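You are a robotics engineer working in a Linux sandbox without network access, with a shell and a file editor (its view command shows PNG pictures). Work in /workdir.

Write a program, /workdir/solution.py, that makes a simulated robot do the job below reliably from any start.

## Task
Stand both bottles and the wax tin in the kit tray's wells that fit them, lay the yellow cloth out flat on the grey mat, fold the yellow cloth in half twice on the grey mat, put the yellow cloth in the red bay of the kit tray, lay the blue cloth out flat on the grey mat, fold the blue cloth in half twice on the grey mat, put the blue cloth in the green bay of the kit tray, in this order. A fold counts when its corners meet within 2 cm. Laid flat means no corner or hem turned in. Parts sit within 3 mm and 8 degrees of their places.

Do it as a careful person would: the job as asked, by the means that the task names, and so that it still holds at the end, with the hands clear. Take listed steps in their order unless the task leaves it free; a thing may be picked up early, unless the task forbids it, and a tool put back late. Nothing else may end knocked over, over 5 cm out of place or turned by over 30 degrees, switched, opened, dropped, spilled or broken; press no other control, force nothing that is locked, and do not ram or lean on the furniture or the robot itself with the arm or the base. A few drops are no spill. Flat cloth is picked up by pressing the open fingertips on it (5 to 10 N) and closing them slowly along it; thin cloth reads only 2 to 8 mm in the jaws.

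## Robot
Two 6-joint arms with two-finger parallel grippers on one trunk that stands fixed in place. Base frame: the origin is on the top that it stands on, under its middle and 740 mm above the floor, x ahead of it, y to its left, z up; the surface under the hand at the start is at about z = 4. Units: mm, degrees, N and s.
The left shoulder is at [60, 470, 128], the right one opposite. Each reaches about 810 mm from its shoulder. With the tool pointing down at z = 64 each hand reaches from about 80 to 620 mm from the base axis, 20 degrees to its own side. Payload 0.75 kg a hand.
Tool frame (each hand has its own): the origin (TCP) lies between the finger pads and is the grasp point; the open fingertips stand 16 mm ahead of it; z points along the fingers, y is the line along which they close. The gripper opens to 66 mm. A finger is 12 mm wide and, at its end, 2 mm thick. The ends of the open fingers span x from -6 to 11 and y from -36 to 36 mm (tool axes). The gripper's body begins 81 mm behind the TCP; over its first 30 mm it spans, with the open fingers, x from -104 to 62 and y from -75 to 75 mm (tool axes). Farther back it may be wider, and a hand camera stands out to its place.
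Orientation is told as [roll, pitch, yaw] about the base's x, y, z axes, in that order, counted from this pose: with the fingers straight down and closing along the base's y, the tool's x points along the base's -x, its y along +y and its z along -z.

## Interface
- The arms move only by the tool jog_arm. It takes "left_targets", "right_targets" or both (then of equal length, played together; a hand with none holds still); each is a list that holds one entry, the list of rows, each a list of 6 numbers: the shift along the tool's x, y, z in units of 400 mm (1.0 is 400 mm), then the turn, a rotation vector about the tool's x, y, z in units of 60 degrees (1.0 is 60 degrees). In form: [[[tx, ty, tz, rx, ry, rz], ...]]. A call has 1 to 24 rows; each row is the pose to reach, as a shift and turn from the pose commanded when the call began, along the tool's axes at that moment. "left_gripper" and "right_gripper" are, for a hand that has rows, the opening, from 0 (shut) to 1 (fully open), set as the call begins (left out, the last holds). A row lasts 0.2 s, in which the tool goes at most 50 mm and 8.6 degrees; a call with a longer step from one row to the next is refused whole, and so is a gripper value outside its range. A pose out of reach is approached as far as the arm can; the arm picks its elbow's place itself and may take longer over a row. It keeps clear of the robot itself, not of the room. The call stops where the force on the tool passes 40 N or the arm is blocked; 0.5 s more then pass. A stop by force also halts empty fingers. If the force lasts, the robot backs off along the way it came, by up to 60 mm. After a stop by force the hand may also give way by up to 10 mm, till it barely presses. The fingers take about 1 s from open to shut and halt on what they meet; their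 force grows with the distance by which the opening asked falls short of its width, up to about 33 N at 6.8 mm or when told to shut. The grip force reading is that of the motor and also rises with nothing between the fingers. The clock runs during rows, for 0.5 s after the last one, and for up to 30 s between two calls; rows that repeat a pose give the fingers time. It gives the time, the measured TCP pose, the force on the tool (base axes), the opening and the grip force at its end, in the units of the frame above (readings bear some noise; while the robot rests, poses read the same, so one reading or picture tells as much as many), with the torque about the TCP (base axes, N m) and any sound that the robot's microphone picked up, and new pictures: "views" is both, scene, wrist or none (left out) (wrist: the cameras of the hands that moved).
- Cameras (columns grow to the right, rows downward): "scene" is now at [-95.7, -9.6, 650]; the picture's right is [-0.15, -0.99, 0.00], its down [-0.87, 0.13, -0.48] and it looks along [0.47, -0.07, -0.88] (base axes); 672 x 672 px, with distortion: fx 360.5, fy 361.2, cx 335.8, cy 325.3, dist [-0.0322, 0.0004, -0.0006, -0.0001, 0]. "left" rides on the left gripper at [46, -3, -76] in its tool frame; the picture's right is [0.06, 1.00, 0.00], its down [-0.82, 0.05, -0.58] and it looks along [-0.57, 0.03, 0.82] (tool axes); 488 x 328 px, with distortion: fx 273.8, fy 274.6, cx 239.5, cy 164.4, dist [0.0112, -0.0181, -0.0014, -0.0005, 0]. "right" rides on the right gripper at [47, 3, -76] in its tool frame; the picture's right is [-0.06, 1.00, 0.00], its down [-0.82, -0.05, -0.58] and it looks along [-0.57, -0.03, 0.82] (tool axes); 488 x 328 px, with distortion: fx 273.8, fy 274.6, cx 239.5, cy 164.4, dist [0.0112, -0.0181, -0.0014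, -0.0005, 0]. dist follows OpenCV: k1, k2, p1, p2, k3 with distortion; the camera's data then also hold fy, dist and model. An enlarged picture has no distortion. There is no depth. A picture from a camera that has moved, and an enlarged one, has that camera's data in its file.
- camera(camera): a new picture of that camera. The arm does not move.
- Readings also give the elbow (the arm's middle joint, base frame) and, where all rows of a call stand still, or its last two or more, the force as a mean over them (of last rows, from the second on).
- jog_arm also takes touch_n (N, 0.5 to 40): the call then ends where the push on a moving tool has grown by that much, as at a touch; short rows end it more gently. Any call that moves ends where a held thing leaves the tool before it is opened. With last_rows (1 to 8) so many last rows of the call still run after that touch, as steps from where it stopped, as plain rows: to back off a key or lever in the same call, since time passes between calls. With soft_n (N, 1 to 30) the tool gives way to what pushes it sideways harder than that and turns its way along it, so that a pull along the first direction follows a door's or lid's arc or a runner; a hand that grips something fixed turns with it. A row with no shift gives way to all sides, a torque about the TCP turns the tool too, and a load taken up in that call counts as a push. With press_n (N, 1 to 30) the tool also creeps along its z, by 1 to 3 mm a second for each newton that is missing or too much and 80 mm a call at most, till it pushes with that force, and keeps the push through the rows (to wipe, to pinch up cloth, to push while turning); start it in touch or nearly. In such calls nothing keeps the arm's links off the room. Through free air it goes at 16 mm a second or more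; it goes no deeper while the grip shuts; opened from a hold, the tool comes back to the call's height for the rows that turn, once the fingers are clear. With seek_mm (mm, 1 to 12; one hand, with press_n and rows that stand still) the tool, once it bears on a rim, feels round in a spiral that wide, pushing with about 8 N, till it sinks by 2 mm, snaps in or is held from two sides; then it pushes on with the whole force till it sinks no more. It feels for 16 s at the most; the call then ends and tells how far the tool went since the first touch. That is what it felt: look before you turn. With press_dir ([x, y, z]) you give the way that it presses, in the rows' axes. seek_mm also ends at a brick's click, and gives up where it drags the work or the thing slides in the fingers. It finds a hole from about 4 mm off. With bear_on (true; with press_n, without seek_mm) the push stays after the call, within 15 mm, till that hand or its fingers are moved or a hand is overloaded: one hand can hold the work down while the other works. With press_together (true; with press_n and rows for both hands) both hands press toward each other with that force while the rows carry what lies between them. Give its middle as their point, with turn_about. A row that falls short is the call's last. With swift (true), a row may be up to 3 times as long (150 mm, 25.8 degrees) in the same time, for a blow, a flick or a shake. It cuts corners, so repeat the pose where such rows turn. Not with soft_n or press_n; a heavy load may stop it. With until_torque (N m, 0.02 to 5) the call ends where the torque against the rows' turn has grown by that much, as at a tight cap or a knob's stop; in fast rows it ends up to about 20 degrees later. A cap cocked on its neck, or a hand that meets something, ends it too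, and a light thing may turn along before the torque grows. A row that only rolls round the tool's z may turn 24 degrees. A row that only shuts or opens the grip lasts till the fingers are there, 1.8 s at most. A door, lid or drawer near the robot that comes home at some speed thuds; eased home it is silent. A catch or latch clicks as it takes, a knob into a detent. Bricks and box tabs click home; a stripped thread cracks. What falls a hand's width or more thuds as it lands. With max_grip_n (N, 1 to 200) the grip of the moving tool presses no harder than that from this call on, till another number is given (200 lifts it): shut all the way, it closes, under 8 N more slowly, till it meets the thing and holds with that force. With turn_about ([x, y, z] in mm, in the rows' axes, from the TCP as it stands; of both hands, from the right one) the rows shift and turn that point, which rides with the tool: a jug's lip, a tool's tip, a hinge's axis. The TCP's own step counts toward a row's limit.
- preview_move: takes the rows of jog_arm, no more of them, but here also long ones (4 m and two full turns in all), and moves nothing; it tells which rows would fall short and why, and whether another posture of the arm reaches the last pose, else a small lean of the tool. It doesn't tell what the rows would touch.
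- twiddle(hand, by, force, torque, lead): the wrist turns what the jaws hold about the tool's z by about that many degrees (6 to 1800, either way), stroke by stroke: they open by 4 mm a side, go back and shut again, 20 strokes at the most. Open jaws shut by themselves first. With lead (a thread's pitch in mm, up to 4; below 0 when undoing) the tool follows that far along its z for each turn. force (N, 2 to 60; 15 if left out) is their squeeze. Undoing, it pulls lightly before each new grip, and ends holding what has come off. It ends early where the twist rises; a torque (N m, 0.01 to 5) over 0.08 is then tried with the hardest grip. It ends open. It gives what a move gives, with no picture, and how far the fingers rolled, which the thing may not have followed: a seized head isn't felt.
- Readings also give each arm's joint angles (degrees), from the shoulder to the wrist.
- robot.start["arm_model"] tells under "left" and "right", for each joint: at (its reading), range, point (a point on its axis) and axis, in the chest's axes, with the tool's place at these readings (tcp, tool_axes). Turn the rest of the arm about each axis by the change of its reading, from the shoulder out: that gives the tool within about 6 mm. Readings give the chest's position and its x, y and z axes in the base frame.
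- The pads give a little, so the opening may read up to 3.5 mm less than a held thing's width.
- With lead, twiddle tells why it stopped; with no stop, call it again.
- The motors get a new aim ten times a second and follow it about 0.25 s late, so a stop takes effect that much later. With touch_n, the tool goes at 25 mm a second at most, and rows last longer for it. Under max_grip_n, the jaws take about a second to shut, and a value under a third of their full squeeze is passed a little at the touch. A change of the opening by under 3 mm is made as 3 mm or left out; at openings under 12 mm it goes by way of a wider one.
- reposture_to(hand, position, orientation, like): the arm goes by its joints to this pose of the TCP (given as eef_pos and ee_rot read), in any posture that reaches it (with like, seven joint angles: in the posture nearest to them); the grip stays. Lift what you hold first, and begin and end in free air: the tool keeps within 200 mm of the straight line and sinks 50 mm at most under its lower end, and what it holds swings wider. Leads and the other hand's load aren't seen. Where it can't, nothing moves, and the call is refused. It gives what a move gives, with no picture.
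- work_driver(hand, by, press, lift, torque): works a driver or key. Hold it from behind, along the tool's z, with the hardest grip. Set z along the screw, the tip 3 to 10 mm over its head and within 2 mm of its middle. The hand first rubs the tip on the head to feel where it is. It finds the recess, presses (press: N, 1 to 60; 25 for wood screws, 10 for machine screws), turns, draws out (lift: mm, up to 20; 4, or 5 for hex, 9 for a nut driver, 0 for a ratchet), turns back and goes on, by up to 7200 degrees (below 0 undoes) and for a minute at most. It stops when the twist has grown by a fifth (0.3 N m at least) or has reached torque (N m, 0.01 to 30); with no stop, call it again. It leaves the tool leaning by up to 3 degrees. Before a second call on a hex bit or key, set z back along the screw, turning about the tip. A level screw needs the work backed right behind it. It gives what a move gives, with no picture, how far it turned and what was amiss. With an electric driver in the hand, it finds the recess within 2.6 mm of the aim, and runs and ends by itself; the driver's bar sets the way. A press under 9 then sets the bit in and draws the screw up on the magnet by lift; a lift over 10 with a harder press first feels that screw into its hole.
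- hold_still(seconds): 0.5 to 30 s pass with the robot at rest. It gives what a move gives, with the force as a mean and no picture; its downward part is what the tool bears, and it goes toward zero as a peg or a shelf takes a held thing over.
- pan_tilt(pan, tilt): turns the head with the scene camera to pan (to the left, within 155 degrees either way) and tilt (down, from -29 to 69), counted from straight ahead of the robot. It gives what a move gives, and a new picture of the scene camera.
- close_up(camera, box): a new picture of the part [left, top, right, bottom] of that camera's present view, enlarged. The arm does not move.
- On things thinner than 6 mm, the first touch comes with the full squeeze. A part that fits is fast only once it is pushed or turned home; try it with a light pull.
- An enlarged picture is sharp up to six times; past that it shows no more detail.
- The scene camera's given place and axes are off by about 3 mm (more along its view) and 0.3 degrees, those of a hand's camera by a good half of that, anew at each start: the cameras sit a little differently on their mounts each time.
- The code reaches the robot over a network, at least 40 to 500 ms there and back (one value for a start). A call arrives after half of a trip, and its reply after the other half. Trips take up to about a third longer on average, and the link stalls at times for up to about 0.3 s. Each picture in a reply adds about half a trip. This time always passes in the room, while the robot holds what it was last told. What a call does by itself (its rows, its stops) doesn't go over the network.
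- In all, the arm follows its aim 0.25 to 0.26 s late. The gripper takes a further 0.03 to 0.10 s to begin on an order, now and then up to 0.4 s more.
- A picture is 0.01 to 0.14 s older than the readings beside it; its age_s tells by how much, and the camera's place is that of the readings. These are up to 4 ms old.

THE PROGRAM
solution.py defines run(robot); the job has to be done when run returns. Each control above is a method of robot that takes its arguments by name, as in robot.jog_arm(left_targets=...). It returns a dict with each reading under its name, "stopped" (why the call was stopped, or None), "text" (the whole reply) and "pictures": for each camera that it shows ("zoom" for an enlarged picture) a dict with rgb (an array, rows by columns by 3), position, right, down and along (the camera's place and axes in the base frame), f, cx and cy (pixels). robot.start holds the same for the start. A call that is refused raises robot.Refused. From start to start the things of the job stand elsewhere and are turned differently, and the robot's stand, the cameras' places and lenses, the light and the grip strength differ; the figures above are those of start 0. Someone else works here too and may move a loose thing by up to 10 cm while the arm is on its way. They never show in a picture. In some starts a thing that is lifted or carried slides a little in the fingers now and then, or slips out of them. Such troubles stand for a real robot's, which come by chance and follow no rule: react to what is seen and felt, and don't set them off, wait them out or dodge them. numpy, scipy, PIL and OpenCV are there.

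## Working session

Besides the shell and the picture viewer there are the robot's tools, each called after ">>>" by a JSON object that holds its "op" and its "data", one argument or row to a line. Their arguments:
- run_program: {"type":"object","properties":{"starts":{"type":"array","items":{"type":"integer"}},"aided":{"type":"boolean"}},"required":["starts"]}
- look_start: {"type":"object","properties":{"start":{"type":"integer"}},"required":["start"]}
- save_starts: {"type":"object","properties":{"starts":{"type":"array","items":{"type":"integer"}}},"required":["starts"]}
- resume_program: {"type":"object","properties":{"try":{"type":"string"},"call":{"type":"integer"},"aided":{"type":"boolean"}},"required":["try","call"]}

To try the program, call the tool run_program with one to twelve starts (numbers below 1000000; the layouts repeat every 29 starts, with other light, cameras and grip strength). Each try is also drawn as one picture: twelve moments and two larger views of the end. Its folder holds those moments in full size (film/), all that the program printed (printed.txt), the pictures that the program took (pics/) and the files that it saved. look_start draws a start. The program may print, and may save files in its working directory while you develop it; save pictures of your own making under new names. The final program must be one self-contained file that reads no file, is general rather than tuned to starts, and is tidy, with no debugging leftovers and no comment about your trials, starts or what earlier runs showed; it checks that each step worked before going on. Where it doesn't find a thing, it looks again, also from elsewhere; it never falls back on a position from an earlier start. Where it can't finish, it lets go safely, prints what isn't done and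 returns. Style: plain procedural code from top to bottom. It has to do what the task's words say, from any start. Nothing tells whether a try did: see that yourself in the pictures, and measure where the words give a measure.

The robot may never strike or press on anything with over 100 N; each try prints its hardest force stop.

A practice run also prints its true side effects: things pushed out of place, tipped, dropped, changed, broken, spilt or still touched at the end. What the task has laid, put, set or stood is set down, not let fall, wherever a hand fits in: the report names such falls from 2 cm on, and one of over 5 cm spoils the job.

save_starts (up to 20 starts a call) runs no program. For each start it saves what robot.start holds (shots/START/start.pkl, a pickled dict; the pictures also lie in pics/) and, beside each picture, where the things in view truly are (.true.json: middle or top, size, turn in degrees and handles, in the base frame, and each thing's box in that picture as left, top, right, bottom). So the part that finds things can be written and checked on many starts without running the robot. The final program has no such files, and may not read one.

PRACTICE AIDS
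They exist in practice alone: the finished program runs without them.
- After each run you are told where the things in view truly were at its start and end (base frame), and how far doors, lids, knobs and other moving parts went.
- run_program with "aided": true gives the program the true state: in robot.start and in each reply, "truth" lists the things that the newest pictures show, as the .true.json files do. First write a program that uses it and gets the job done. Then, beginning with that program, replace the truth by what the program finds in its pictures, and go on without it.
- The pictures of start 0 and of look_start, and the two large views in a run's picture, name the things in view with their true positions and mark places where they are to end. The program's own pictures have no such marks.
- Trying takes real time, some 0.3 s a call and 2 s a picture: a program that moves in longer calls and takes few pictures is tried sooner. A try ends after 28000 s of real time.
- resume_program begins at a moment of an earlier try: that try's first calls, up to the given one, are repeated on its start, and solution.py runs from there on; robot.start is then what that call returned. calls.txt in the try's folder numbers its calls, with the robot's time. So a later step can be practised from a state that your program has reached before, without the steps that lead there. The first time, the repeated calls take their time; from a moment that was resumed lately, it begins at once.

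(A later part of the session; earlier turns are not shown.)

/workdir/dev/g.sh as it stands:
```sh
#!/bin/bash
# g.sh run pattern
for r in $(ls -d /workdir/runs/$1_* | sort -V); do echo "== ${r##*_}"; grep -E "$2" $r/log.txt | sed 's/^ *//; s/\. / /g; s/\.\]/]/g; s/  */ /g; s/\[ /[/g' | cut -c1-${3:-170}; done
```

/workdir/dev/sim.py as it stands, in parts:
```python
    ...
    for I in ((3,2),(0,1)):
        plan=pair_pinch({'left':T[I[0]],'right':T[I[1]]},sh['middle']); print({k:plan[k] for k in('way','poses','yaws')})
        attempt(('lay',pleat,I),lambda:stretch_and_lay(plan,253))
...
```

>>> {"op": "run_program", "data": {
  "starts": [12,13,14,15,16,17,18,19,20,21,22,23],
  "aided": true
}}

```text
start 12: the program ran to its end; ended at 624 s after 343 calls; force stops 0; side effects: none; picture: runs/020_start12/film.png
truly, at the start (base frame, mm): white polish bottle middle [405.0, -539.0, 55.0], turned -21.0 degrees; lemon oil bottle middle [279.0, -538.0, 43.0], turned 147.0 degrees; wax tin middle [188.0, -621.0, 17.0], turned 179.0 degrees; yellow cloth middle [280.0, 316.0, 14.0], its own corners [[263.0, 318.0, 1.0], [214.0, 227.0, 1.0], [335.0, 208.0, 1.0], [362.0, 419.0, 6.0]], 42% lying open; grey mat top [395.0, -10.0, 4.0], turned -90.0 degrees; red bay of the kit tray top [316.0, -297.0, 5.0], turned -90.0 degrees; blue cloth middle [510.0, 235.0, 15.0], its own corners [[419.0, 253.0, 1.0], [499.0, 224.0, 1.0], [618.0, 220.0, 1.0], [534.0, 346.0, 1.0]], 33% lying open; green bay of the kit tray top [493.0, -297.0, 5.0], turned -90.0 degrees; kit tray middle [405.0, -330.0, 12.0], turned -90.0 degrees
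truly, at the end (base frame, mm): white polish bottle middle [516.0, -422.0, 60.0], turned -4.0 degrees; lemon oil bottle middle [405.0, -421.0, 48.0], turned 174.0 degrees; wax tin middle [296.0, -421.0, 22.0], turned -118.0 degrees; yellow cloth middle [309.0, -285.0, 9.0], its own corners [[252.0, -220.0, 6.0], [259.0, -268.0, 34.0], [246.0, -232.0, 15.0], [250.0, -233.0, 14.0]], 27% lying open; grey mat top [395.0, -10.0, 4.0], turned -90.0 degrees; red bay of the kit tray top [317.0, -297.0, 5.0], turned -90.0 degrees; blue cloth middle [487.0, -287.0, 9.0], its own corners [[415.0, -235.0, 8.0], [436.0, -253.0, 12.0], [435.0, -229.0, 6.0], [416.0, -237.0, 6.0]], 27% lying open; green bay of the kit tray top [494.0, -298.0, 5.0], turned -90.0 degrees; kit tray middle [405.0, -331.0, 12.0], turned -90.0 degrees

start 13: the program ran to its end; ended at 546 s after 339 calls; force stops 0; side effects: none; picture: runs/020_start13/film.png
truly, at the start (base frame, mm): white polish bottle middle [220.0, -589.0, 55.0], turned -39.0 degrees; lemon oil bottle middle [290.0, -532.0, 43.0], turned -8.0 degrees; wax tin middle [329.0, -600.0, 17.0], turned 152.0 degrees; yellow cloth middle [273.0, 299.0, 15.0], its own corners [[258.0, 315.0, 1.0], [217.0, 215.0, 1.0], [292.0, 184.0, 11.0], [368.0, 399.0, 5.0]], 44% lying open; grey mat top [395.0, -10.0, 4.0], turned -90.0 degrees; red bay of the kit tray top [316.0, -297.0, 5.0], turned -90.0 degrees; blue cloth middle [520.0, 306.0, 16.0], its own corners [[442.0, 343.0, 2.0], [501.0, 289.0, 1.0], [606.0, 250.0, 1.0], [504.0, 292.0, 40.0]], 23% lying open; green bay of the kit tray top [493.0, -297.0, 5.0], turned -90.0 degrees; kit tray middle [405.0, -330.0, 12.0], turned -90.0 degrees
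truly, at the end (base frame, mm): white polish bottle middle [472.0, -562.0, 60.0], turned -11.0 degrees; lemon oil bottle middle [364.0, -536.0, 48.0], turned 1.0 degrees; wax tin middle [258.0, -508.0, 22.0], turned 174.0 degrees; yellow cloth middle [308.0, -389.0, 14.0], its own corners [[242.0, -350.0, 6.0], [280.0, -319.0, 18.0], [364.0, -364.0, 27.0], [265.0, -319.0, 13.0]], 25% lying open; grey mat top [395.0, -10.0, 4.0], turned -90.0 degrees; red bay of the kit tray top [309.0, -394.0, 5.0], turned -104.0 degrees; blue cloth middle [489.0, -285.0, 7.0], its own corners [[432.0, -233.0, 9.0], [428.0, -256.0, 26.0], [423.0, -220.0, 1.0], [431.0, -236.0, 3.0]], 23% lying open; green bay of the kit tray top [480.0, -438.0, 5.0], turned -104.0 degrees; kit tray middle [386.0, -449.0, 12.0], turned -104.0 degrees

start 14: the program ran to its end; ended at 874 s after 445 calls; force stops 1, the hardest at 40 N; side effects: none; picture: runs/020_start14/film.png
truly, at the start (base frame, mm): white polish bottle middle [304.0, -510.0, 55.0], turned -163.0 degrees; lemon oil bottle middle [645.0, -479.0, 43.0], turned -46.0 degrees; wax tin middle [391.0, -517.0, 17.0], turned 105.0 degrees; yellow cloth middle [293.0, 279.0, 17.0], its own corners [[267.0, 314.0, 3.0], [214.0, 245.0, 11.0], [300.0, 170.0, 29.0], [387.0, 344.0, 6.0]], 34% lying open; grey mat top [395.0, -10.0, 4.0], turned -90.0 degrees; red bay of the kit tray top [316.0, -297.0, 5.0], turned -90.0 degrees; blue cloth middle [546.0, 258.0, 14.0], its own corners [[462.0, 303.0, 1.0], [519.0, 263.0, 1.0], [629.0, 185.0, 2.0], [550.0, 251.0, 18.0]], 30% lying open; green bay of the kit tray top [493.0, -297.0, 5.0], turned -90.0 degrees
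truly, at the end (base frame, mm): white polish bottle middle [516.0, -420.0, 60.0], turned -148.0 degrees; lemon oil bottle middle [405.0, -419.0, 48.0], turned -37.0 degrees; wax tin middle [295.0, -420.0, 22.0], turned 126.0 degrees; yellow cloth middle [314.0, -282.0, 10.0], its own corners [[258.0, -226.0, 13.0], [265.0, -261.0, 32.0], [252.0, -219.0, 6.0], [253.0, -233.0, 14.0]], 25% lying open; grey mat top [395.0, -10.0, 4.0], turned -90.0 degrees; red bay of the kit tray top [316.0, -297.0, 5.0], turned -90.0 degrees; blue cloth middle [495.0, -290.0, 12.0], its own corners [[446.0, -269.0, 30.0], [469.0, -220.0, 11.0], [420.0, -238.0, 8.0], [460.0, -244.0, 7.0]], 27% lying open; green bay of the kit tray top [493.0, -297.0, 5.0], turned -90.0 degrees; kit tray middle [405.0, -330.0, 12.0], turned -90.0 degrees

start 15: the program ran to its end; ended at 606 s after 360 calls; force stops 0; side effects: none; picture: runs/020_start15/film.png
truly, at the start (base frame, mm): white polish bottle middle [236.0, -507.0, 55.0], turned -173.0 degrees; lemon oil bottle middle [401.0, -556.0, 43.0], turned -155.0 degrees; wax tin middle [533.0, -612.0, 17.0], turned 37.0 degrees; yellow cloth middle [288.0, 262.0, 16.0], its own corners [[279.0, 277.0, 1.0], [233.0, 183.0, 2.0], [297.0, 148.0, 6.0], [399.0, 329.0, 6.0]], 38% lying open; grey mat top [395.0, -10.0, 4.0], turned -90.0 degrees; red bay of the kit tray top [316.0, -297.0, 5.0], turned -90.0 degrees; blue cloth middle [534.0, 257.0, 16.0], its own corners [[443.0, 283.0, 9.0], [519.0, 241.0, 1.0], [612.0, 205.0, 1.0], [583.0, 367.0, 1.0]], 32% lying open; green bay of the kit tray top [493.0, -297.0, 5.0], turned -90.0 degrees; kit tray middle [405.0, -330.0, 12.0], turned -90.0 degrees
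truly, at the end (base frame, mm): white polish bottle middle [516.0, -423.0, 60.0], turned -153.0 degrees; lemon oil bottle middle [405.0, -426.0, 48.0], turned -131.0 degrees; wax tin middle [296.0, -427.0, 22.0], turned 67.0 degrees; yellow cloth middle [306.0, -276.0, 10.0], its own corners [[245.0, -230.0, 8.0], [243.0, -218.0, 20.0], [251.0, -214.0, 34.0], [245.0, -234.0, 8.0]], 27% lying open; grey mat top [395.0, -10.0, 4.0], turned -90.0 degrees; red bay of the kit tray top [314.0, -304.0, 5.0], turned -89.0 degrees; blue cloth middle [496.0, -280.0, 12.0], its own corners [[459.0, -219.0, 32.0], [469.0, -221.0, 29.0], [412.0, -333.0, 8.0], [460.0, -209.0, 28.0]], 31% lying open; green bay of the kit tray top [491.0, -300.0, 5.0], turned -89.0 degrees; kit tray middle [403.0, -336.0, 12.0], turned -89.0 degrees

start 16: the program ran to its end; ended at 719 s after 430 calls; force stops 0; side effects: none; picture: runs/020_start16/film.png
truly, at the start (base frame, mm): white polish bottle middle [330.0, -574.0, 55.0], turned -25.0 degrees; lemon oil bottle middle [612.0, -540.0, 43.0], turned 111.0 degrees; wax tin middle [439.0, -522.0, 17.0], turned 77.0 degrees; yellow cloth middle [260.0, 235.0, 15.0], its own corners [[265.0, 234.0, 1.0], [210.0, 145.0, 19.0], [293.0, 134.0, 5.0], [335.0, 342.0, 4.0]], 41% lying open; grey mat top [395.0, -10.0, 4.0], turned -90.0 degrees; red bay of the kit tray top [316.0, -297.0, 5.0], turned -90.0 degrees; blue cloth middle [528.0, 283.0, 15.0], its own corners [[436.0, 294.0, 1.0], [515.0, 271.0, 1.0], [635.0, 257.0, 2.0], [547.0, 393.0, 1.0]], 33% lying open; green bay of the kit tray top [493.0, -297.0, 5.0], turned -90.0 degrees
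truly, at the end (base frame, mm): white polish bottle middle [469.0, -576.0, 60.0], turned -11.0 degrees; lemon oil bottle middle [362.0, -550.0, 48.0], turned 104.0 degrees; wax tin middle [256.0, -525.0, 22.0], turned 83.0 degrees; yellow cloth middle [305.0, -406.0, 9.0], its own corners [[267.0, -332.0, 10.0], [277.0, -352.0, 16.0], [270.0, -331.0, 17.0], [271.0, -343.0, 12.0]], 25% lying open; grey mat top [395.0, -10.0, 4.0], turned -90.0 degrees; red bay of the kit tray top [305.0, -410.0, 5.0], turned -104.0 degrees; blue cloth middle [480.0, -296.0, 7.0], its own corners [[412.0, -255.0, 3.0], [401.0, -250.0, 11.0], [396.0, -274.0, 3.0], [433.0, -272.0, 0.0]], 26% lying open; green bay of the kit tray top [477.0, -452.0, 5.0], turned -104.0 degrees; kit tray middle [383.0, -464.0, 12.0], turned -104.0 degrees

start 17: the program ran to its end; ended at 805 s after 413 calls; force stops 0; side effects: none; picture: runs/020_start17/film.png
truly, at the start (base frame, mm): white polish bottle middle [212.0, -498.0, 55.0], turned 177.0 degrees; lemon oil bottle middle [401.0, -567.0, 43.0], turned 147.0 degrees; wax tin middle [512.0, -588.0, 17.0], turned -54.0 degrees; yellow cloth middle [265.0, 265.0, 17.0], its own corners [[260.0, 268.0, 6.0], [202.0, 200.0, 8.0], [380.0, 186.0, 1.0], [310.0, 384.0, 3.0]], 44% lying open; grey mat top [395.0, -10.0, 4.0], turned -90.0 degrees; red bay of the kit tray top [317.0, -297.0, 5.0], turned -90.0 degrees; blue cloth middle [559.0, 259.0, 14.0], its own corners [[470.0, 262.0, 1.0], [539.0, 251.0, 1.0], [660.0, 229.0, 1.0], [599.0, 368.0, 1.0]], 31% lying open; green bay of the kit tray top [494.0, -297.0, 5.0], turned -90.0 degrees; kit tray middle [405.0, -330.0, 12.0], turned -90.0 degrees
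truly, at the end (base frame, mm): white polish bottle middle [515.0, -420.0, 60.0], turned -164.0 degrees; lemon oil bottle middle [404.0, -423.0, 48.0], turned 173.0 degrees; wax tin middle [295.0, -424.0, 22.0], turned -25.0 degrees; yellow cloth middle [299.0, -298.0, 13.0], its own corners [[400.0, -365.0, 12.0], [261.0, -276.0, 33.0], [230.0, -230.0, 34.0], [252.0, -254.0, 32.0]], 29% lying open; grey mat top [395.0, -10.0, 4.0], turned -90.0 degrees; red bay of the kit tray top [314.0, -301.0, 5.0], turned -89.0 degrees; blue cloth middle [473.0, -277.0, 13.0], its own corners [[411.0, -211.0, 35.0], [413.0, -218.0, 30.0], [406.0, -224.0, 6.0], [437.0, -350.0, 19.0]], 32% lying open; green bay of the kit tray top [491.0, -298.0, 5.0], turned -89.0 degrees; kit tray middle [403.0, -333.0, 12.0], turned -89.0 degrees

start 18: the program ran to its end; ended at 362 s after 193 calls; force stops 2, the hardest at 57 N; side effects: ck yellow is still touched; picture: runs/020_start18/film.png
truly, at the start (base frame, mm): white polish bottle middle [183.0, -629.0, 55.0], turned -166.0 degrees; lemon oil bottle middle [346.0, -612.0, 43.0], turned -6.0 degrees; wax tin middle [273.0, -608.0, 17.0], turned -137.0 degrees; yellow cloth middle [240.0, 190.0, 17.0], its own corners [[232.0, 207.0, 1.0], [185.0, 121.0, 1.0], [230.0, 79.0, 5.0], [340.0, 218.0, 2.0]], 37% lying open; grey mat top [345.0, -60.0, 4.0], turned -90.0 degrees; red bay of the kit tray top [266.0, -347.0, 5.0], turned -90.0 degrees; blue cloth middle [519.0, 258.0, 16.0], its own corners [[426.0, 276.0, 1.0], [498.0, 256.0, 1.0], [610.0, 209.0, 1.0], [585.0, 344.0, 1.0]], 28% lying open; green bay of the kit tray top [443.0, -347.0, 5.0], turned -90.0 degrees; kit tray middle [355.0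, -380.0, 12.0], turned -90.0 degrees
truly, at the end (base frame, mm): white polish bottle middle [466.0, -469.0, 60.0], turned -117.0 degrees; lemon oil bottle middle [355.0, -469.0, 48.0], turned 21.0 degrees; wax tin middle [246.0, -470.0, 22.0], turned -105.0 degrees; yellow cloth middle [234.0, 183.0, 13.0], its own corners [[233.0, 211.0, 2.0], [179.0, 121.0, 2.0], [224.0, 120.0, 0.0], [344.0, 216.0, 3.0]], 34% lying open; grey mat top [345.0, -60.0, 4.0], turned -90.0 degrees; red bay of the kit tray top [266.0, -346.0, 5.0], turned -90.0 degrees; blue cloth middle [519.0, 258.0, 16.0], its own corners [[426.0, 276.0, 1.0], [498.0, 256.0, 1.0], [610.0, 209.0, 1.0], [585.0, 344.0, 1.0]], 28% lying open; green bay of the kit tray top [443.0, -346.0, 5.0], turned -90.0 degrees
w)
                    ~~~~~~~~~~~~~~~~~^^^^^^
           ~~~~~~~~~~~~^^
Refused: row 15 steps farther than a row can; nothing moved

start 19: the program ran to its end; ended at 700 s after 360 calls; force stops 0; side effects: none; picture: runs/020_start19/film.png
truly, at the start (base frame, mm): white polish bottle middle [460.0, -548.0, 55.0], turned -28.0 degrees; lemon oil bottle middle [241.0, -519.0, 43.0], turned 64.0 degrees; wax tin middle [304.0, -610.0, 17.0], turned 73.0 degrees; yellow cloth middle [264.0, 232.0, 16.0], its own corners [[250.0, 256.0, 1.0], [188.0, 167.0, 1.0], [256.0, 114.0, 5.0], [360.0, 283.0, 1.0]], 42% lying open; grey mat top [395.0, -10.0, 4.0], turned -90.0 degrees; red bay of the kit tray top [316.0, -297.0, 5.0], turned -90.0 degrees; blue cloth middle [533.0, 283.0, 15.0], its own corners [[443.0, 285.0, 2.0], [517.0, 274.0, 1.0], [645.0, 262.0, 1.0], [550.0, 276.0, 40.0]], 26% lying open; green bay of the kit tray top [493.0, -297.0, 5.0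], turned -90.0 degrees; kit tray middle [405.0, -330.0, 12.0], turned -90.0 degrees
truly, at the end (base frame, mm): white polish bottle middle [516.0, -419.0, 60.0], turned -11.0 degrees; lemon oil bottle middle [405.0, -420.0, 48.0], turned 89.0 degrees; wax tin middle [296.0, -419.0, 22.0], turned 113.0 degrees; yellow cloth middle [316.0, -280.0, 9.0], its own corners [[255.0, -218.0, 16.0], [255.0, -222.0, 7.0], [257.0, -218.0, 6.0], [277.0, -249.0, 30.0]], 26% lying open; grey mat top [395.0, -10.0, 4.0], turned -90.0 degrees; red bay of the kit tray top [317.0, -296.0, 5.0], turned -90.0 degrees; blue cloth middle [487.0, -282.0, 9.0], its own corners [[421.0, -226.0, 6.0], [484.0, -302.0, 30.0], [424.0, -224.0, 11.0], [426.0, -223.0, 7.0]], 25% lying open; green bay of the kit tray top [494.0, -296.0, 5.0], turned -90.0 degrees; kit tray middle [405.0, -330.0, 12.0], turned -90.0 degrees

start 20: the program ran to its end; ended at 787 s after 367 calls; force stops 0; side effects: none; picture: runs/020_start20/film.png
truly, at the start (base frame, mm): white polish bottle middle [473.0, -546.0, 55.0], turned 60.0 degrees; lemon oil bottle middle [273.0, -523.0, 43.0], turned 104.0 degrees; wax tin middle [291.0, -631.0, 17.0], turned 109.0 degrees; yellow cloth middle [295.0, 266.0, 13.0], its own corners [[274.0, 288.0, 1.0], [206.0, 199.0, 2.0], [308.0, 142.0, 8.0], [383.0, 300.0, 1.0]], 46% lying open; grey mat top [395.0, -10.0, 4.0], turned -90.0 degrees; red bay of the kit tray top [316.0, -297.0, 5.0], turned -90.0 degrees; blue cloth middle [549.0, 322.0, 14.0], its own corners [[464.0, 313.0, 1.0], [540.0, 304.0, 1.0], [669.0, 346.0, 2.0], [570.0, 426.0, 2.0]], 30% lying open; green bay of the kit tray top [493.0, -297.0, 5.0], turned -90.0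 degrees; kit tray middle [405.0, -330.0, 12.0], turned -90.0 degrees
truly, at the end (base frame, mm): white polish bottle middle [516.0, -421.0, 60.0], turned 76.0 degrees; lemon oil bottle middle [405.0, -420.0, 48.0], turned 124.0 degrees; wax tin middle [294.0, -420.0, 22.0], turned 160.0 degrees; yellow cloth middle [311.0, -289.0, 10.0], its own corners [[252.0, -235.0, 15.0], [264.0, -227.0, 6.0], [254.0, -233.0, 25.0], [262.0, -231.0, 15.0]], 25% lying open; grey mat top [395.0, -10.0, 4.0], turned -90.0 degrees; red bay of the kit tray top [317.0, -297.0, 5.0], turned -90.0 degrees; blue cloth middle [483.0, -283.0, 9.0], its own corners [[425.0, -225.0, 21.0], [435.0, -226.0, 18.0], [420.0, -226.0, 8.0], [418.0, -240.0, 22.0]], 26% lying open; green bay of the kit tray top [494.0, -298.0, 5.0], turned -90.0 degrees; kit tray middle [405.0, -331.0, 12.0], turned -90.0 degrees

start 21: the program ran to its end; ended at 776 s after 468 calls; force stops 1, the hardest at 45 N; side effects: none; picture: runs/020_start21/film.png
truly, at the start (base frame, mm): white polish bottle middle [574.0, -512.0, 55.0], turned -140.0 degrees; lemon oil bottle middle [305.0, -588.0, 43.0], turned -49.0 degrees; wax tin middle [431.0, -608.0, 17.0], turned 58.0 degrees; yellow cloth middle [257.0, 263.0, 15.0], its own corners [[253.0, 271.0, 1.0], [189.0, 185.0, 1.0], [251.0, 157.0, 1.0], [359.0, 331.0, 7.0]], 40% lying open; grey mat top [395.0, -10.0, 4.0], turned -90.0 degrees; red bay of the kit tray top [316.0, -297.0, 5.0], turned -90.0 degrees; blue cloth middle [517.0, 254.0, 15.0], its own corners [[429.0, 282.0, 2.0], [498.0, 243.0, 1.0], [598.0, 210.0, 1.0], [573.0, 358.0, 1.0]], 30% lying open; green bay of the kit tray top [493.0, -297.0, 5.0], turned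 -90.0 degrees
truly, at the end (base frame, mm): white polish bottle middle [498.0, -481.0, 60.0], turned -135.0 degrees; lemon oil bottle middle [387.0, -471.0, 48.0], turned -23.0 degrees; wax tin middle [278.0, -460.0, 22.0], turned 85.0 degrees; yellow cloth middle [309.0, -321.0, 10.0], its own corners [[262.0, -254.0, 19.0], [270.0, -258.0, 10.0], [278.0, -283.0, 33.0], [257.0, -251.0, 8.0]], 26% lying open; grey mat top [395.0, -10.0, 4.0], turned -90.0 degrees; red bay of the kit tray top [311.0, -340.0, 5.0], turned -96.0 degrees; blue cloth middle [488.0, -289.0, 15.0], its own corners [[423.0, -233.0, 12.0], [454.0, -228.0, 16.0], [419.0, -249.0, 14.0], [421.0, -248.0, 16.0]], 23% lying open; green bay of the kit tray top [488.0, -357.0, 5.0], turned -96.0 degrees; kit tray middle [396.0, -382.0, 12.0], turned -96.0 degrees

start 22: the program ran to its end; ended at 616 s after 348 calls; force stops 0; side effects: none; picture: runs/020_start22/film.png
truly, at the start (base frame, mm): white polish bottle middle [226.0, -611.0, 55.0], turned 67.0 degrees; lemon oil bottle middle [460.0, -612.0, 43.0], turned 111.0 degrees; wax tin middle [330.0, -631.0, 17.0], turned 150.0 degrees; yellow cloth middle [206.0, 195.0, 17.0], its own corners [[212.0, 196.0, 1.0], [148.0, 108.0, 1.0], [247.0, 93.0, 8.0], [287.0, 298.0, 5.0]], 38% lying open; grey mat top [345.0, -60.0, 4.0], turned -90.0 degrees; red bay of the kit tray top [266.0, -347.0, 5.0], turned -90.0 degrees; blue cloth middle [495.0, 240.0, 15.0], its own corners [[413.0, 293.0, 1.0], [477.0, 244.0, 1.0], [605.0, 187.0, 1.0], [565.0, 323.0, 1.0]], 32% lying open; green bay of the kit tray top [443.0, -347.0, 5.0], turned -90.0 degrees; kit tray middle [355.0, -380.0, 12.0], turned -90.0 degrees
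truly, at the end (base frame, mm): white polish bottle middle [465.0, -473.0, 60.0], turned 107.0 degrees; lemon oil bottle middle [355.0, -472.0, 48.0], turned 131.0 degrees; wax tin middle [245.0, -472.0, 22.0], turned -169.0 degrees; yellow cloth middle [265.0, -340.0, 9.0], its own corners [[220.0, -277.0, 17.0], [223.0, -278.0, 15.0], [190.0, -300.0, 10.0], [219.0, -275.0, 6.0]], 28% lying open; grey mat top [345.0, -60.0, 4.0], turned -90.0 degrees; red bay of the kit tray top [267.0, -349.0, 5.0], turned -90.0 degrees; blue cloth middle [430.0, -339.0, 12.0], its own corners [[523.0, -375.0, 7.0], [373.0, -295.0, 12.0], [359.0, -272.0, 19.0], [358.0, -285.0, 22.0]], 27% lying open; green bay of the kit tray top [444.0, -350.0, 5.0], turned -90.0 degrees; kit tray middle [355.0, -383.0, 12.0], turned -90.0 degrees

start 23: the program ran to its end; ended at 859 s after 474 calls; force stops 0; side effects: none; picture: runs/020_start23/film.png
truly, at the start (base frame, mm): white polish bottle middle [337.0, -605.0, 55.0], turned 33.0 degrees; lemon oil bottle middle [207.0, -578.0, 43.0], turned 178.0 degrees; wax tin middle [423.0, -527.0, 17.0], turned 137.0 degrees; yellow cloth middle [249.0, 249.0, 15.0], its own corners [[236.0, 269.0, 1.0], [178.0, 184.0, 1.0], [225.0, 163.0, 27.0], [367.0, 307.0, 6.0]], 39% lying open; grey mat top [395.0, -10.0, 4.0], turned -90.0 degrees; red bay of the kit tray top [316.0, -297.0, 5.0], turned -90.0 degrees; blue cloth middle [580.0, 253.0, 16.0], its own corners [[500.0, 300.0, 1.0], [561.0, 261.0, 1.0], [674.0, 196.0, 1.0], [575.0, 258.0, 45.0]], 24% lying open; green bay of the kit tray top [493.0, -297.0, 5.0], turned -90.0 degrees; kit tray middle [405.0, -330.0, 12.0], turned -90.0 degrees
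truly, at the end (base frame, mm): white polish bottle middle [517.0, -421.0, 60.0], turned 65.0 degrees; lemon oil bottle middle [406.0, -420.0, 48.0], turned -142.0 degrees; wax tin middle [297.0, -420.0, 22.0], turned 159.0 degrees; yellow cloth middle [317.0, -291.0, 11.0], its own corners [[267.0, -275.0, 30.0], [283.0, -258.0, 14.0], [252.0, -240.0, 15.0], [280.0, -217.0, 9.0]], 27% lying open; grey mat top [395.0, -10.0, 4.0], turned -90.0 degrees; red bay of the kit tray top [318.0, -297.0, 5.0], turned -90.0 degrees; blue cloth middle [313.0, -49.0, 8.0], its own corners [[343.0, -105.0, 5.0], [343.0, -202.0, 1.0], [443.0, 14.0, 19.0], [236.0, 102.0, 5.0]], 67% lying open; green bay of the kit tray top [495.0, -296.0, 5.0], turned -90.0 degrees; kit tray middle [407.0, -330.0, 12.0], turned -90.0 degrees
```

```bash
cd /workdir; dev/g.sh 020 'SEEN|CASE|PINCH|SPAN|IRON|SCRAPE|FOLD1|GIVEUP|STOP' 130 | awk '/FOLD1/{f=1} /CASE|==/{f=0} !f' | sed "s/{'views': None, //; s/'left': //; s/'right': //; s/SEEN [a-z]* area//; s/, 'depth.*//" | awk '/PINCH|SPAN|IRON|SCRAPE/{printf "%s ", $0; next} {print}' | sed -E 's/ 0\.[0-8][0-9] \[[^|]*\|/ |/; s/ D\[.*//' | cut -c1-190 | head -120
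```

```text
== start12
CASE 12 yellow 'pleat': True, 'lay': 'press'
 0.42 sides [152 180 207 153] miss [1 12 28 14] rag 29 | open 0.42 z [1 1 1 6] D [103, 122, 131, 142, 213, 242]
PINCH {0} [1.3]  0.48 sides [39 248 386 212] miss [9 8 44 20] rag 14 | open 0.47 z [5 5 1 1] D [101, 169, 178, 212, 230, 336]
PINCH {0, 8} [1.2, 0.6] SPAN 165 way -1.0 [1.1, 0.4]  0.93 sides [251 260 254 217] miss [13 5 7 3] rag 8 | open 0.92 z [8 5 5 5] D [195, 238, 248, 256, 303, 355]
PINCH {0, 0} [1.6, 2.2] SPAN 200 way -1.0 [1.3, 2.0]  1.00 sides [255 251 250 256] miss [2 2 2 7] rag 5 | open 0.98 z [6 5 5 5] D [243, 249, 251, 256, 349, 357]
CASE 12 blue 'pleat': False, 'lay': 'short'
 0.32 sides [98 236 206 144] miss [3 5 81 1] rag 41 | open 0.33 z [1 1 1 1] D [82, 119, 127, 151, 163, 201]
PINCH {0} [1.7]  0.45 sides [160 266 85 298] miss [45 31 30 14] rag 48 | open 0.45 z [5 5 34 20] D [44, 85, 91, 206, 217, 295]
PINCH {0, 0} [1.7, 2.0] SPAN 226 way -1.0 [1.6, 1.9]  0.75 sides [286 135 233 256] miss [17 14 10 1] rag 5 | open 0.74 z [6 1 16 5] D [99, 189, 225, 233, 234, 323]
PINCH {0, 0} [1.6, 1.4] SPAN 216 way -1.0 [1.4, 1.4]  1.00 sides [260 255 245 253] miss [3 12 1 6] rag 3 | open 0.98 z [5 16 8 12] D [241, 243, 249, 250, 342, 353]
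IRON 3 press  1.00 sides [256 249 253 254] miss [2 11 1 7] rag 4 | open 0.98 z [5 16 7 13] D [245, 245, 247, 249, 343, 354]
== start13
CASE 13 yellow 'pleat': False, 'lay': 'short'
 0.43 sides [207 177 183 194] miss [17 67 13 12] rag 70 | open 0.44 z [1 1 11 5] D [82, 108, 136, 138, 228, 238]
PINCH {0} [2.0]  0.46 sides [209 252 183 266] miss [1 86 17 38] rag 45 | open 0.46 z [5 7 5 6] D [104, 134, 137, 175, 221, 308]
PINCH {0, 0} [1.6, 1.7] SPAN 176 way -1.0 [1.6, 1.7]  0.98 sides [242 249 256 258] miss [18 8 2 5] rag 14 | open 0.96 z [16 6 5 9] D [215, 246, 248, 254, 335, 345]
IRON 1 press  0.99 sides [255 252 252 253] miss [15 8 1 3] rag 8 | open 0.97 z [14 6 5 7] D [233, 244, 248, 252, 338, 352]
CASE 13 blue 'pleat': False, 'lay': 'long'
 0.23 sides [146 154 155 106] miss [7 38 22 4] rag 65 | open 0.23 z [2 1 1 40] D [39, 80, 89, 112, 117, 189]
PINCH {0} [2.1]  0.52 sides [274 237 104 223] miss [19 7 14 2] rag 15 | open 0.52 z [5 11 22 5] D [97, 141, 206, 212, 237, 287]
PINCH {0, 0} [2.2, 1.8] SPAN 206 way 1.0 [2.2, 1.7]  0.86 sides [247 225 257 210] miss [4 0 5 5] rag 6 | open 0.82 z [6 6 6 5] D [191, 232, 246, 251, 323, 328]
PINCH {0, 0} [1.7, 1.7] SPAN 222 way 1.0 [1.7, 1.4]  0.98 sides [253 258 255 239] miss [3 6 1 9] rag 4 | open 0.96 z [9 8 5 11] D [223, 238, 251, 252, 325, 355]
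IRON 3 press  1.00 sides [253 258 257 245] miss [3 6 1 4] rag 4 | open 0.97 z [7 7 5 18] D [233, 245, 251, 253, 339, 355]
== start14
CASE 14 yellow 'pleat': False, 'lay': 'long'
 0.35 sides [152 149 184 174] miss [6 29 24 30] rag 55 | open 0.34 z [3 11 29 6] D [87, 116, 124, 150, 196, 199]
PINCH {0} [1.5]  0.50 sides [263 150 274 127] miss [6 44 13 20] rag 27 | open 0.48 z [5 2 5 9] D [89, 105, 111, 179, 186, 270]
PINCH {0, 0} [1.9, 2.0] SPAN 223 way 1.0 [1.9, 1.9]  0.79 sides [255 263 276 142] miss [4 9 33 9] rag 18 | open 0.75 z [11 19 19 8] D [118, 193, 203, 211, 253, 304]
PINCH {0, 0} [2.0, 1.5] SPAN 217 way 1.0 [2.0, 1.5]  1.00 sides [250 246 260 259] miss [1 3 5 16] rag 5 | open 0.98 z [10 5 5 10] D [239, 246, 247, 249, 346, 348]
CASE 14 blue 'pleat': True, 'lay': 'press'
 0.28 sides [117 177 143 180] miss [6 7 10 47] rag 59 | open 0.3 z [1 1 2 18] D [37, 70, 104, 104, 135, 204]
PINCH {0} [1.7]  0.50 sides [168 185 128 280] miss [20 2 2 5] rag 11 | open 0.5 z [5 1 9 9] D [66, 87, 180, 184, 185, 217]
PINCH {0, 0} [4.8, 4.4] SPAN 143 way 1.0 [1.9, 1.7] #248 spread>stretch_and_lay>through>move t=459.4 w=8 |l n24 [234.8 48.7 173.2 -46.4 7.8 -19.9] F[3.0, -10.3, -2.8] g1.9/20.7 |r n2
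#249 stretch_and_lay>set_down>descend>move t=462.6 w=9 |l n24 [325.8 51.3 118.1 -45.8 12.4 -20.5] F[5.5, -8.7, -2.6] g1.9/21.2 |r 
 0.62 sides [147 237 208 218] miss [4 8 7 13] rag 15 | open 0.6 z [5 9 13 5] D [120, 141, 185, 198, 205, 255]
PINCH {0, 8} [2.2, 3.9] SPAN 185 way -1.0 [1.9, 1.4]  0.94 sides [226 256 256 245] miss [8 7 9 6] rag 7 | open 0.92 z [5 5 5 5] D [197, 243, 250, 251, 320, 344]
PINCH {0, 0} [3.2, 4.1] #291 spread>stretch_and_lay>through>move t=561.3 w=5 |l n24 [261.2 -104.3 49.1 -41.1 11.1 -24.7] F[-2.4, 4.0, -0.8] g0.0/16.8 |r n
SPAN 197 way -1.0 [0.0, 1.9]  0.50 sides [155 266 166 250] miss [45 11 10 34] rag 40 | open 0.5 z [15 15 30 5] D [56, 112, 145, 165, 200, 310]
PINCH {0, 0} [3.9, 2.0] SPAN 253 way -1.0 [1.7, 2.0]  0.58 sides [402 280 229 32] miss [41 48 2 19] rag 223 | open 0.59 z [11 5 5 1] D [88, 133, 186, 198, 239, 281]
PINCH {0, 0} [3.1, 2.7] SPAN 179 way 1.0 [2.2, 2.4]  0.92 sides [256 244 234 240] miss [8 11 12 3] rag 8 | open 0.91 z [5 9 6 5] D [215, 218, 237, 243, 313, 332]
IRON 2 press  0.92 sides [253 249 236 238] miss [7 12 15 2] rag 5 | open 0.91 z [5 9 6 7] D [214, 219, 233, 241, 308, 332]
SCRAPE 1  0.89 sides [257 235 229 235] miss [9 8 1 4] rag 9 | open 0.87 z [5 9 1 14] D [203, 227, 230, 244, 305, 332]
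 0.97 sides [260 244 248 251] miss [8 12 13 6] rag 10 | open 0.96 z [5 9 5 5] D [207, 230, 243, 254, 325, 334]
SCRAPE -1  0.98 sides [261 249 247 252] miss [8 14 14 6] rag 11 | open 0.96 z [1 5 5 5] D [207, 229, 243, 255, 324, 334]
 0.95 sides [258 249 239 241] miss [7 7 10 1] rag 5 | open 0.91 z [5 9 5 5] D [226, 227, 240, 246, 322, 342]
== start15
CASE 15 yellow 'pleat': True, 'lay': 'press'
 0.38 sides [150 157 198 150] miss [2 20 23 7] rag 42 | open 0.38 z [1 2 6 6] D [73, 105, 130, 131, 208, 221]
PINCH {16} [0.0]  0.42 sides [153 168 228 164] miss [2 18 23 20] rag 55 | open 0.44 z [1 2 12 6] D [87, 109, 130, 141, 227, 244]
PINCH {0, 0} [1.8, 1.7] SPAN 193 way -1.0 [1.7, 1.7]  0.42 sides [277 208 67 212] miss [16 4 13 10] rag 51 | open 0.43 z [5 18 5 6] D [20, 225, 233, 242, 250, 259]
PINCH {0, 8} [4.2, 1.5] SPAN 193 way 1.0 [1.7, 1.5]  0.97 sides [254 237 256 255] miss [9 1 2 8] rag 4 | open 0.95 z [13 5 5 6] D [237, 244, 247, 251, 345, 347]
IRON 0 press  1.00 sides [258 244 252 261] miss [10 0 0 7] rag 4 | open 0.98 z [12 5 11 6] D [242, 245, 251, 253, 347, 354]
CASE 15 blue 'pleat': False, 'lay': 'short'
 0.32 sides [100 168 172 170] miss [3 17 3 16] rag 54 | open 0.32 z [9 1 1 1] D [87, 100, 141, 163, 165, 186]
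PINCH {0} [1.8]  0.44 sides [161 233 122 302] miss [35 52 21 32] rag 40 | open 0.44 z [5 5 1 17] D [70, 115, 164, 221, 232, 256]
PINCH {0, 0} [1.5, 1.1] SPAN 193 way 1.0 [1.5, 1.1]  0.94 sides [250 224 260 257] miss [3 6 11 12] rag 12 | open 0.91 z [5 5 22 13] D [198, 220, 248, 249, 300, 342]
PINCH {0, 0} [1.4, 1.7] SPAN 240 way 1.0 [1.3, 1.5]  1.00 sides [254 250 254 256] miss [6 7 9 0] rag 5 | open 0.98 z [6 13 5 5] D [236, 242, 244, 249, 333, 353]
IRON 2 press  1.00 sides [253 250 257 255] miss [6 7 7 1] rag 4 | open 0.98 z [5 14 1 6] D [236, 244, 244, 252, 336, 353]
== start16
CASE 16 yellow 'pleat': False, 'lay': 'short'
 0.40 sides [201 181 171 165] miss [5 60 8 10] rag 58 | open 0.41 z [1 19 5 4] D [85, 104, 106, 129, 212, 234]
PINCH {0, 0} [1.9, 1.6] SPAN 180 way -1.0 [1.9, 1.6]  0.95 sides [231 251 255 253] miss [16 1 6 6] rag 6 | open 0.94 z [5 5 10 12] D [216, 245, 248, 256, 325, 356]
PINCH {0, 0} [1.9, 1.9] SPAN 220 way -1.0 [1.9, 1.9]  1.01 sides [255 256 254 255] miss [11 17 2 9] rag 4 | open 0.99 z [15 18 5 12] D [236, 237, 242, 245, 325, 353]
IRON 0 hover  0.99 sides [250 255 256 251] miss [8 18 2 12] rag 4 | open 0.98 z [15 18 5 12] D [235, 236, 238, 244, 323, 350]
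IRON 1 press  1.01 sides [256 256 257 254] miss [7 15 1 10] rag 4 | open 0.99 z [15 16 5 12] D [239, 241, 244, 246, 330, 355]
IRON 3 press  1.01 sides [254 253 258 257] miss [6 14 1 17] rag 6 | open 0.99 z [13 16 5 5] D [238, 241, 244, 245, 328, 356]
SCRAPE 1  0.97 sides [258 252 238 251] miss [8 18 2 13] rag 16 | open 0.96 z [13 16 1 1] D [223, 241, 244, 244, 322, 350]
 1.02 sides [259 255 256 254] miss [5 15 1 9] rag 6 | open 1.0 z [13 16 5 12] D [240, 244, 247, 248, 333, 359]
CASE 16 blue 'pleat': False, 'lay': 'long'
 0.30 sides [103 167 163 161] miss [2 19 4 17] rag 57 | open 0.33 z [1 1 2 1] D [82, 121, 126, 149, 162, 202]
PINCH {8} [1.6]  0.43 sides [237 170 292 102] miss [13 19 84 15] rag 44 | open 0.41 z [5 5 1 12] D [85, 90, 116, 179, 191, 264]
PINCH {0, 0} [1.6, 1.6] SPAN 239 way 1.0 [1.6, 1.6]  0.50 sides [62 216 332 201] miss [11 5 8 7] rag 23 | open 0.49 z [12 5 6 11] D [73, 186, 203, 241, 243, 321]
PINCH {0, 0} [1.6, 1.6] SPAN 199 way 1.0 [1.6, 1.6]  0.94 sides [246 253 247 243] miss [25 12 18 4] rag 18 | open 0.91 z [17 14 20 23] D [204, 220, 225, 227, 283, 334]
IRON 0 hover  0.97 sides [254 251 249 248] miss [13 10 18 6] rag 4 | open 0.95 z [17 14 19 11] D [221, 224, 227, 244, 311, 335]
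IRON 1 press  0.96 sides [256 257 242 242] miss [12 7 18 5] rag 3 | open 0.93 z [11 14 19 11] D [217, 219, 233, 245, 307, 338]
IRON 2 hover  0.99 sides [252 256 251 249] miss [13 5 11 6] rag 6 | open 0.96 z [11 20 19 11] D [225, 230, 240, 243, 325, 338]
IRON 3 press  0.99 sides [251 256 253 250] miss [13 5 11 2] rag 3 | open 0.97 z [11 20 16 11] D [239, 240, 241, 243, 324, 356]
SCRAPE -1  1.00 sides [253 255 255 252] miss [13 5 11 0] rag 3 | open 0.98 z [8 20 16 11] D [239, 239, 241, 246, 326, 355]
 0.98 sides [256 254 244 250] miss [12 7 8 1] rag 4 | open 0.95 z [9 20 17 12] D [226, 241, 243, 245, 320, 354]
== start17
CASE 17 yellow 'pleat': False, 'lay': 'long'
 0.43 sides [155 198 202 142] miss [28 7 18 18] rag 21 | open 0.44 z [6 8 1 3] D [89, 126, 145, 179, 210, 213]
PINCH {0} [1.7]  0.44 sides [116 327 169 194] miss [20 24 28 27] rag 24 | open 0.44 z [10 5 15 13] D [58, 110, 136, 185, 243, 295]
PINCH {0, 0} [1.7, 2.3] SPAN 204 way -1.0 [1.7, 2.3]  0.46 sides [306 92 147 257] miss [34 24 2 2] rag 21 | open 0.45 z [22 8 13 12] D [88, 150, 167, 235, 245, 309]
PINCH {0, 0} [2.1, 1.7] SPAN 206 way -1.0 [1.7, 1.7]  0.97 sides [247 254 253 243] miss [2 8 2 7] rag 3 | open 0.95 z [5 13 19 5] D [240, 247, 248, 251, 337, 360]
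IRON 0 hover  0.98 sides [251 252 252 244] miss [0 8 1 7] rag 4 | open 0.96 z [5 13 15 5] D [242, 246, 250, 251, 337, 362]
IRON 3 press  0.98 sides [251 253 253 242] miss [1 8 2 0] rag 3 | open 0.96 z [5 13 16 5] D [243, 250, 252, 254, 345, 362]
CASE 17 blue 'pleat': True, 'lay': 'press'
 0.30 sides [112 162 137 156] miss [4 20 8 9] rag 53 | open 0.31 z [1 1 1 1] D [70, 123, 131, 152, 167, 193]
PINCH {0} [2.1]  0.49 sides [189 214 358 94] miss [3 5 37 26] rag 21 | open 0.48 z [8 11 12 2] D [93, 162, 176, 229, 249, 317]
PINCH {0, 0} [1.9, 0.6] #276 spread>stretch_and_lay>through>move t=539.2 w=5 |l n17 [366.2 199.4 95 -29.7 9.7 -8.6] F[0.7, 0.1, -0.3] g1.9/33.2 |r n17 [24
SPAN 216 way -1.0 [1.9, 0.0]  0.56 sides [3316 2937 288 274] miss [28 2981 45 3] rag 141 | open 0.57 z [6 5 18 5] D [68, 181, 196, 224, 243, 313]
PINCH {0, 0} [2.7, 1.7] SPAN 194 way -1.0 [1.9, 1.7]  1.00 sides [254 256 251 255] miss [8 11 1 6] rag 5 | open 0.99 z [17 5 9 5] D [236, 238, 246, 250, 340, 346]
IRON 1 press  1.00 sides [255 259 252 252] miss [8 10 2 6] rag 5 | open 0.98 z [17 5 8 1] D [237, 243, 247, 249, 343, 347]
IRON 2 hover  1.00 sides [254 255 255 252] miss [8 9 2 6] rag 5 | open 0.98 z [17 5 9 1] D [237, 239, 249, 249, 342, 347]
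SCRAPE -1  1.01 sides [257 256 252 255] miss [10 12 2 6] rag 6 | open 0.97 z [15 5 9 1] D [236, 237, 248, 250, 338, 348]
 0.98 sides [258 255 239 252] miss [10 11 0 5] rag 8 | open 0.95 z [16 5 9 1] D [230, 239, 244, 251, 337, 345]
== start18
CASE 18 yellow 'pleat': True, 'lay': 'press'
 0.37 sides [168 176 175 126] miss [25 19 27 15] rag 38 | open 0.37 z [1 1 5 2] D [62, 98, 109, 128, 177, 183]
PINCH {16} [0.0]  0.39 sides [170 190 137 176] miss [19 21 23 24] rag 48 | open 0.4 z [1 1 10 3] D [78, 104, 112, 135, 193, 201]
#155 pinch_pair>pinch>press>stay t=277.9 w=3 |l n2 [169.8 239 18.4 -82.9 0.8 -24.1] F[-0.8, 2.8, 1.2] g26.9/0.0 |r n2 [245.3 96 24
#161 pinch_pair>pinch>press>stay t=286.9 w=3 |l n2 [164.7 239.2 19 -82.4 1 -24.3] F[-1.0, 2.1, 2.6] g26.9/0.1 |r n2 [248.3 93.3 24
PINCH {16, 16} [0.0, 0.0] SPAN 144 way -1.0 [0.0, 0.0]  0.39 sides [158 180 181 150] miss [16 25 24 28] rag 31 | open 0.4 z [1 1 9 3] D [69, 104, 115, 120, 182, 203]
PINCH {0, 8} [3.7, 2.0] == start19
CASE 19 yellow 'pleat': False, 'lay': 'short'
 0.41 sides [173 185 196 151] miss [27 20 30 22] rag 52 | open 0.42 z [1 1 5 1] D [86, 108, 113, 142, 198, 207]
PINCH {0} [1.6]  0.45 sides [335 152 298 73] miss [16 80 30 23] rag 45 | open 0.44 z [5 5 5 21] D [86, 109, 164, 188, 243, 328]
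PINCH {0, 0} [1.8, 1.6] SPAN 167 way 1.0 [1.8, 1.3]  0.77 sides [188 261 251 239] miss [5 5 10 47] rag 42 | open 0.73 z [5 5 5 13] D [107, 134, 223, 224, 253, 254]
PINCH {0, 0} [1.8, 7.9] SPAN 215 way 1.0 [1.6, 1.6]  1.00 sides [252 253 257 253] miss [6 8 3 8] rag 3 | open 0.98 z [16 18 5 14] D [233, 235, 242, 243, 325, 348]
IRON 1 hover  1.01 sides [256 254 256 252] miss [5 4 3 8] rag 2 | open 0.99 z [16 18 5 12] D [233, 235, 247, 250, 334, 348]
IRON 3 hover  1.02 sides [255 252 257 257] miss [5 4 3 2] rag 2 | open 0.99 z [16 16 5 12] D [243, 246, 249, 250, 349, 350]
CASE 19 blue 'pleat': False, 'lay': 'long'
 0.22 sides [99 160 115 159] miss [8 16 2 49] rag 51 | open 0.26 z [2 1 1 40] D [51, 75, 104, 114, 129, 203]
PINCH {0} [2.0]  0.44 sides [62 225 202 279] miss [19 13 2 31] rag 17 | open 0.46 z [5 1 5 6] D [70, 110, 157, 170, 227, 227]
PINCH {0, 0} [1.8, 1.8] SPAN 197 way 1.0 [1.6, 1.8]  0.93 sides [256 250 239 240] miss [5 8 24 0] rag 19 | open 0.91 z [9 5 18 24] D [201, 223, 239, 247, 319, 322]
IRON 2 press  0.96 sides [256 256 246 237] miss [5 6 10 1] rag 9 | open 0.93 z [9 5 17 24] D [222, 225, 246, 249, 318, 346]
IRON 3 hover  0.98 sides [253 253 250 247] miss [3 6 10 4] rag 4 | open 0.96 z [9 5 18 20] D [234, 240, 246, 248, 340, 344]
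== start20
```

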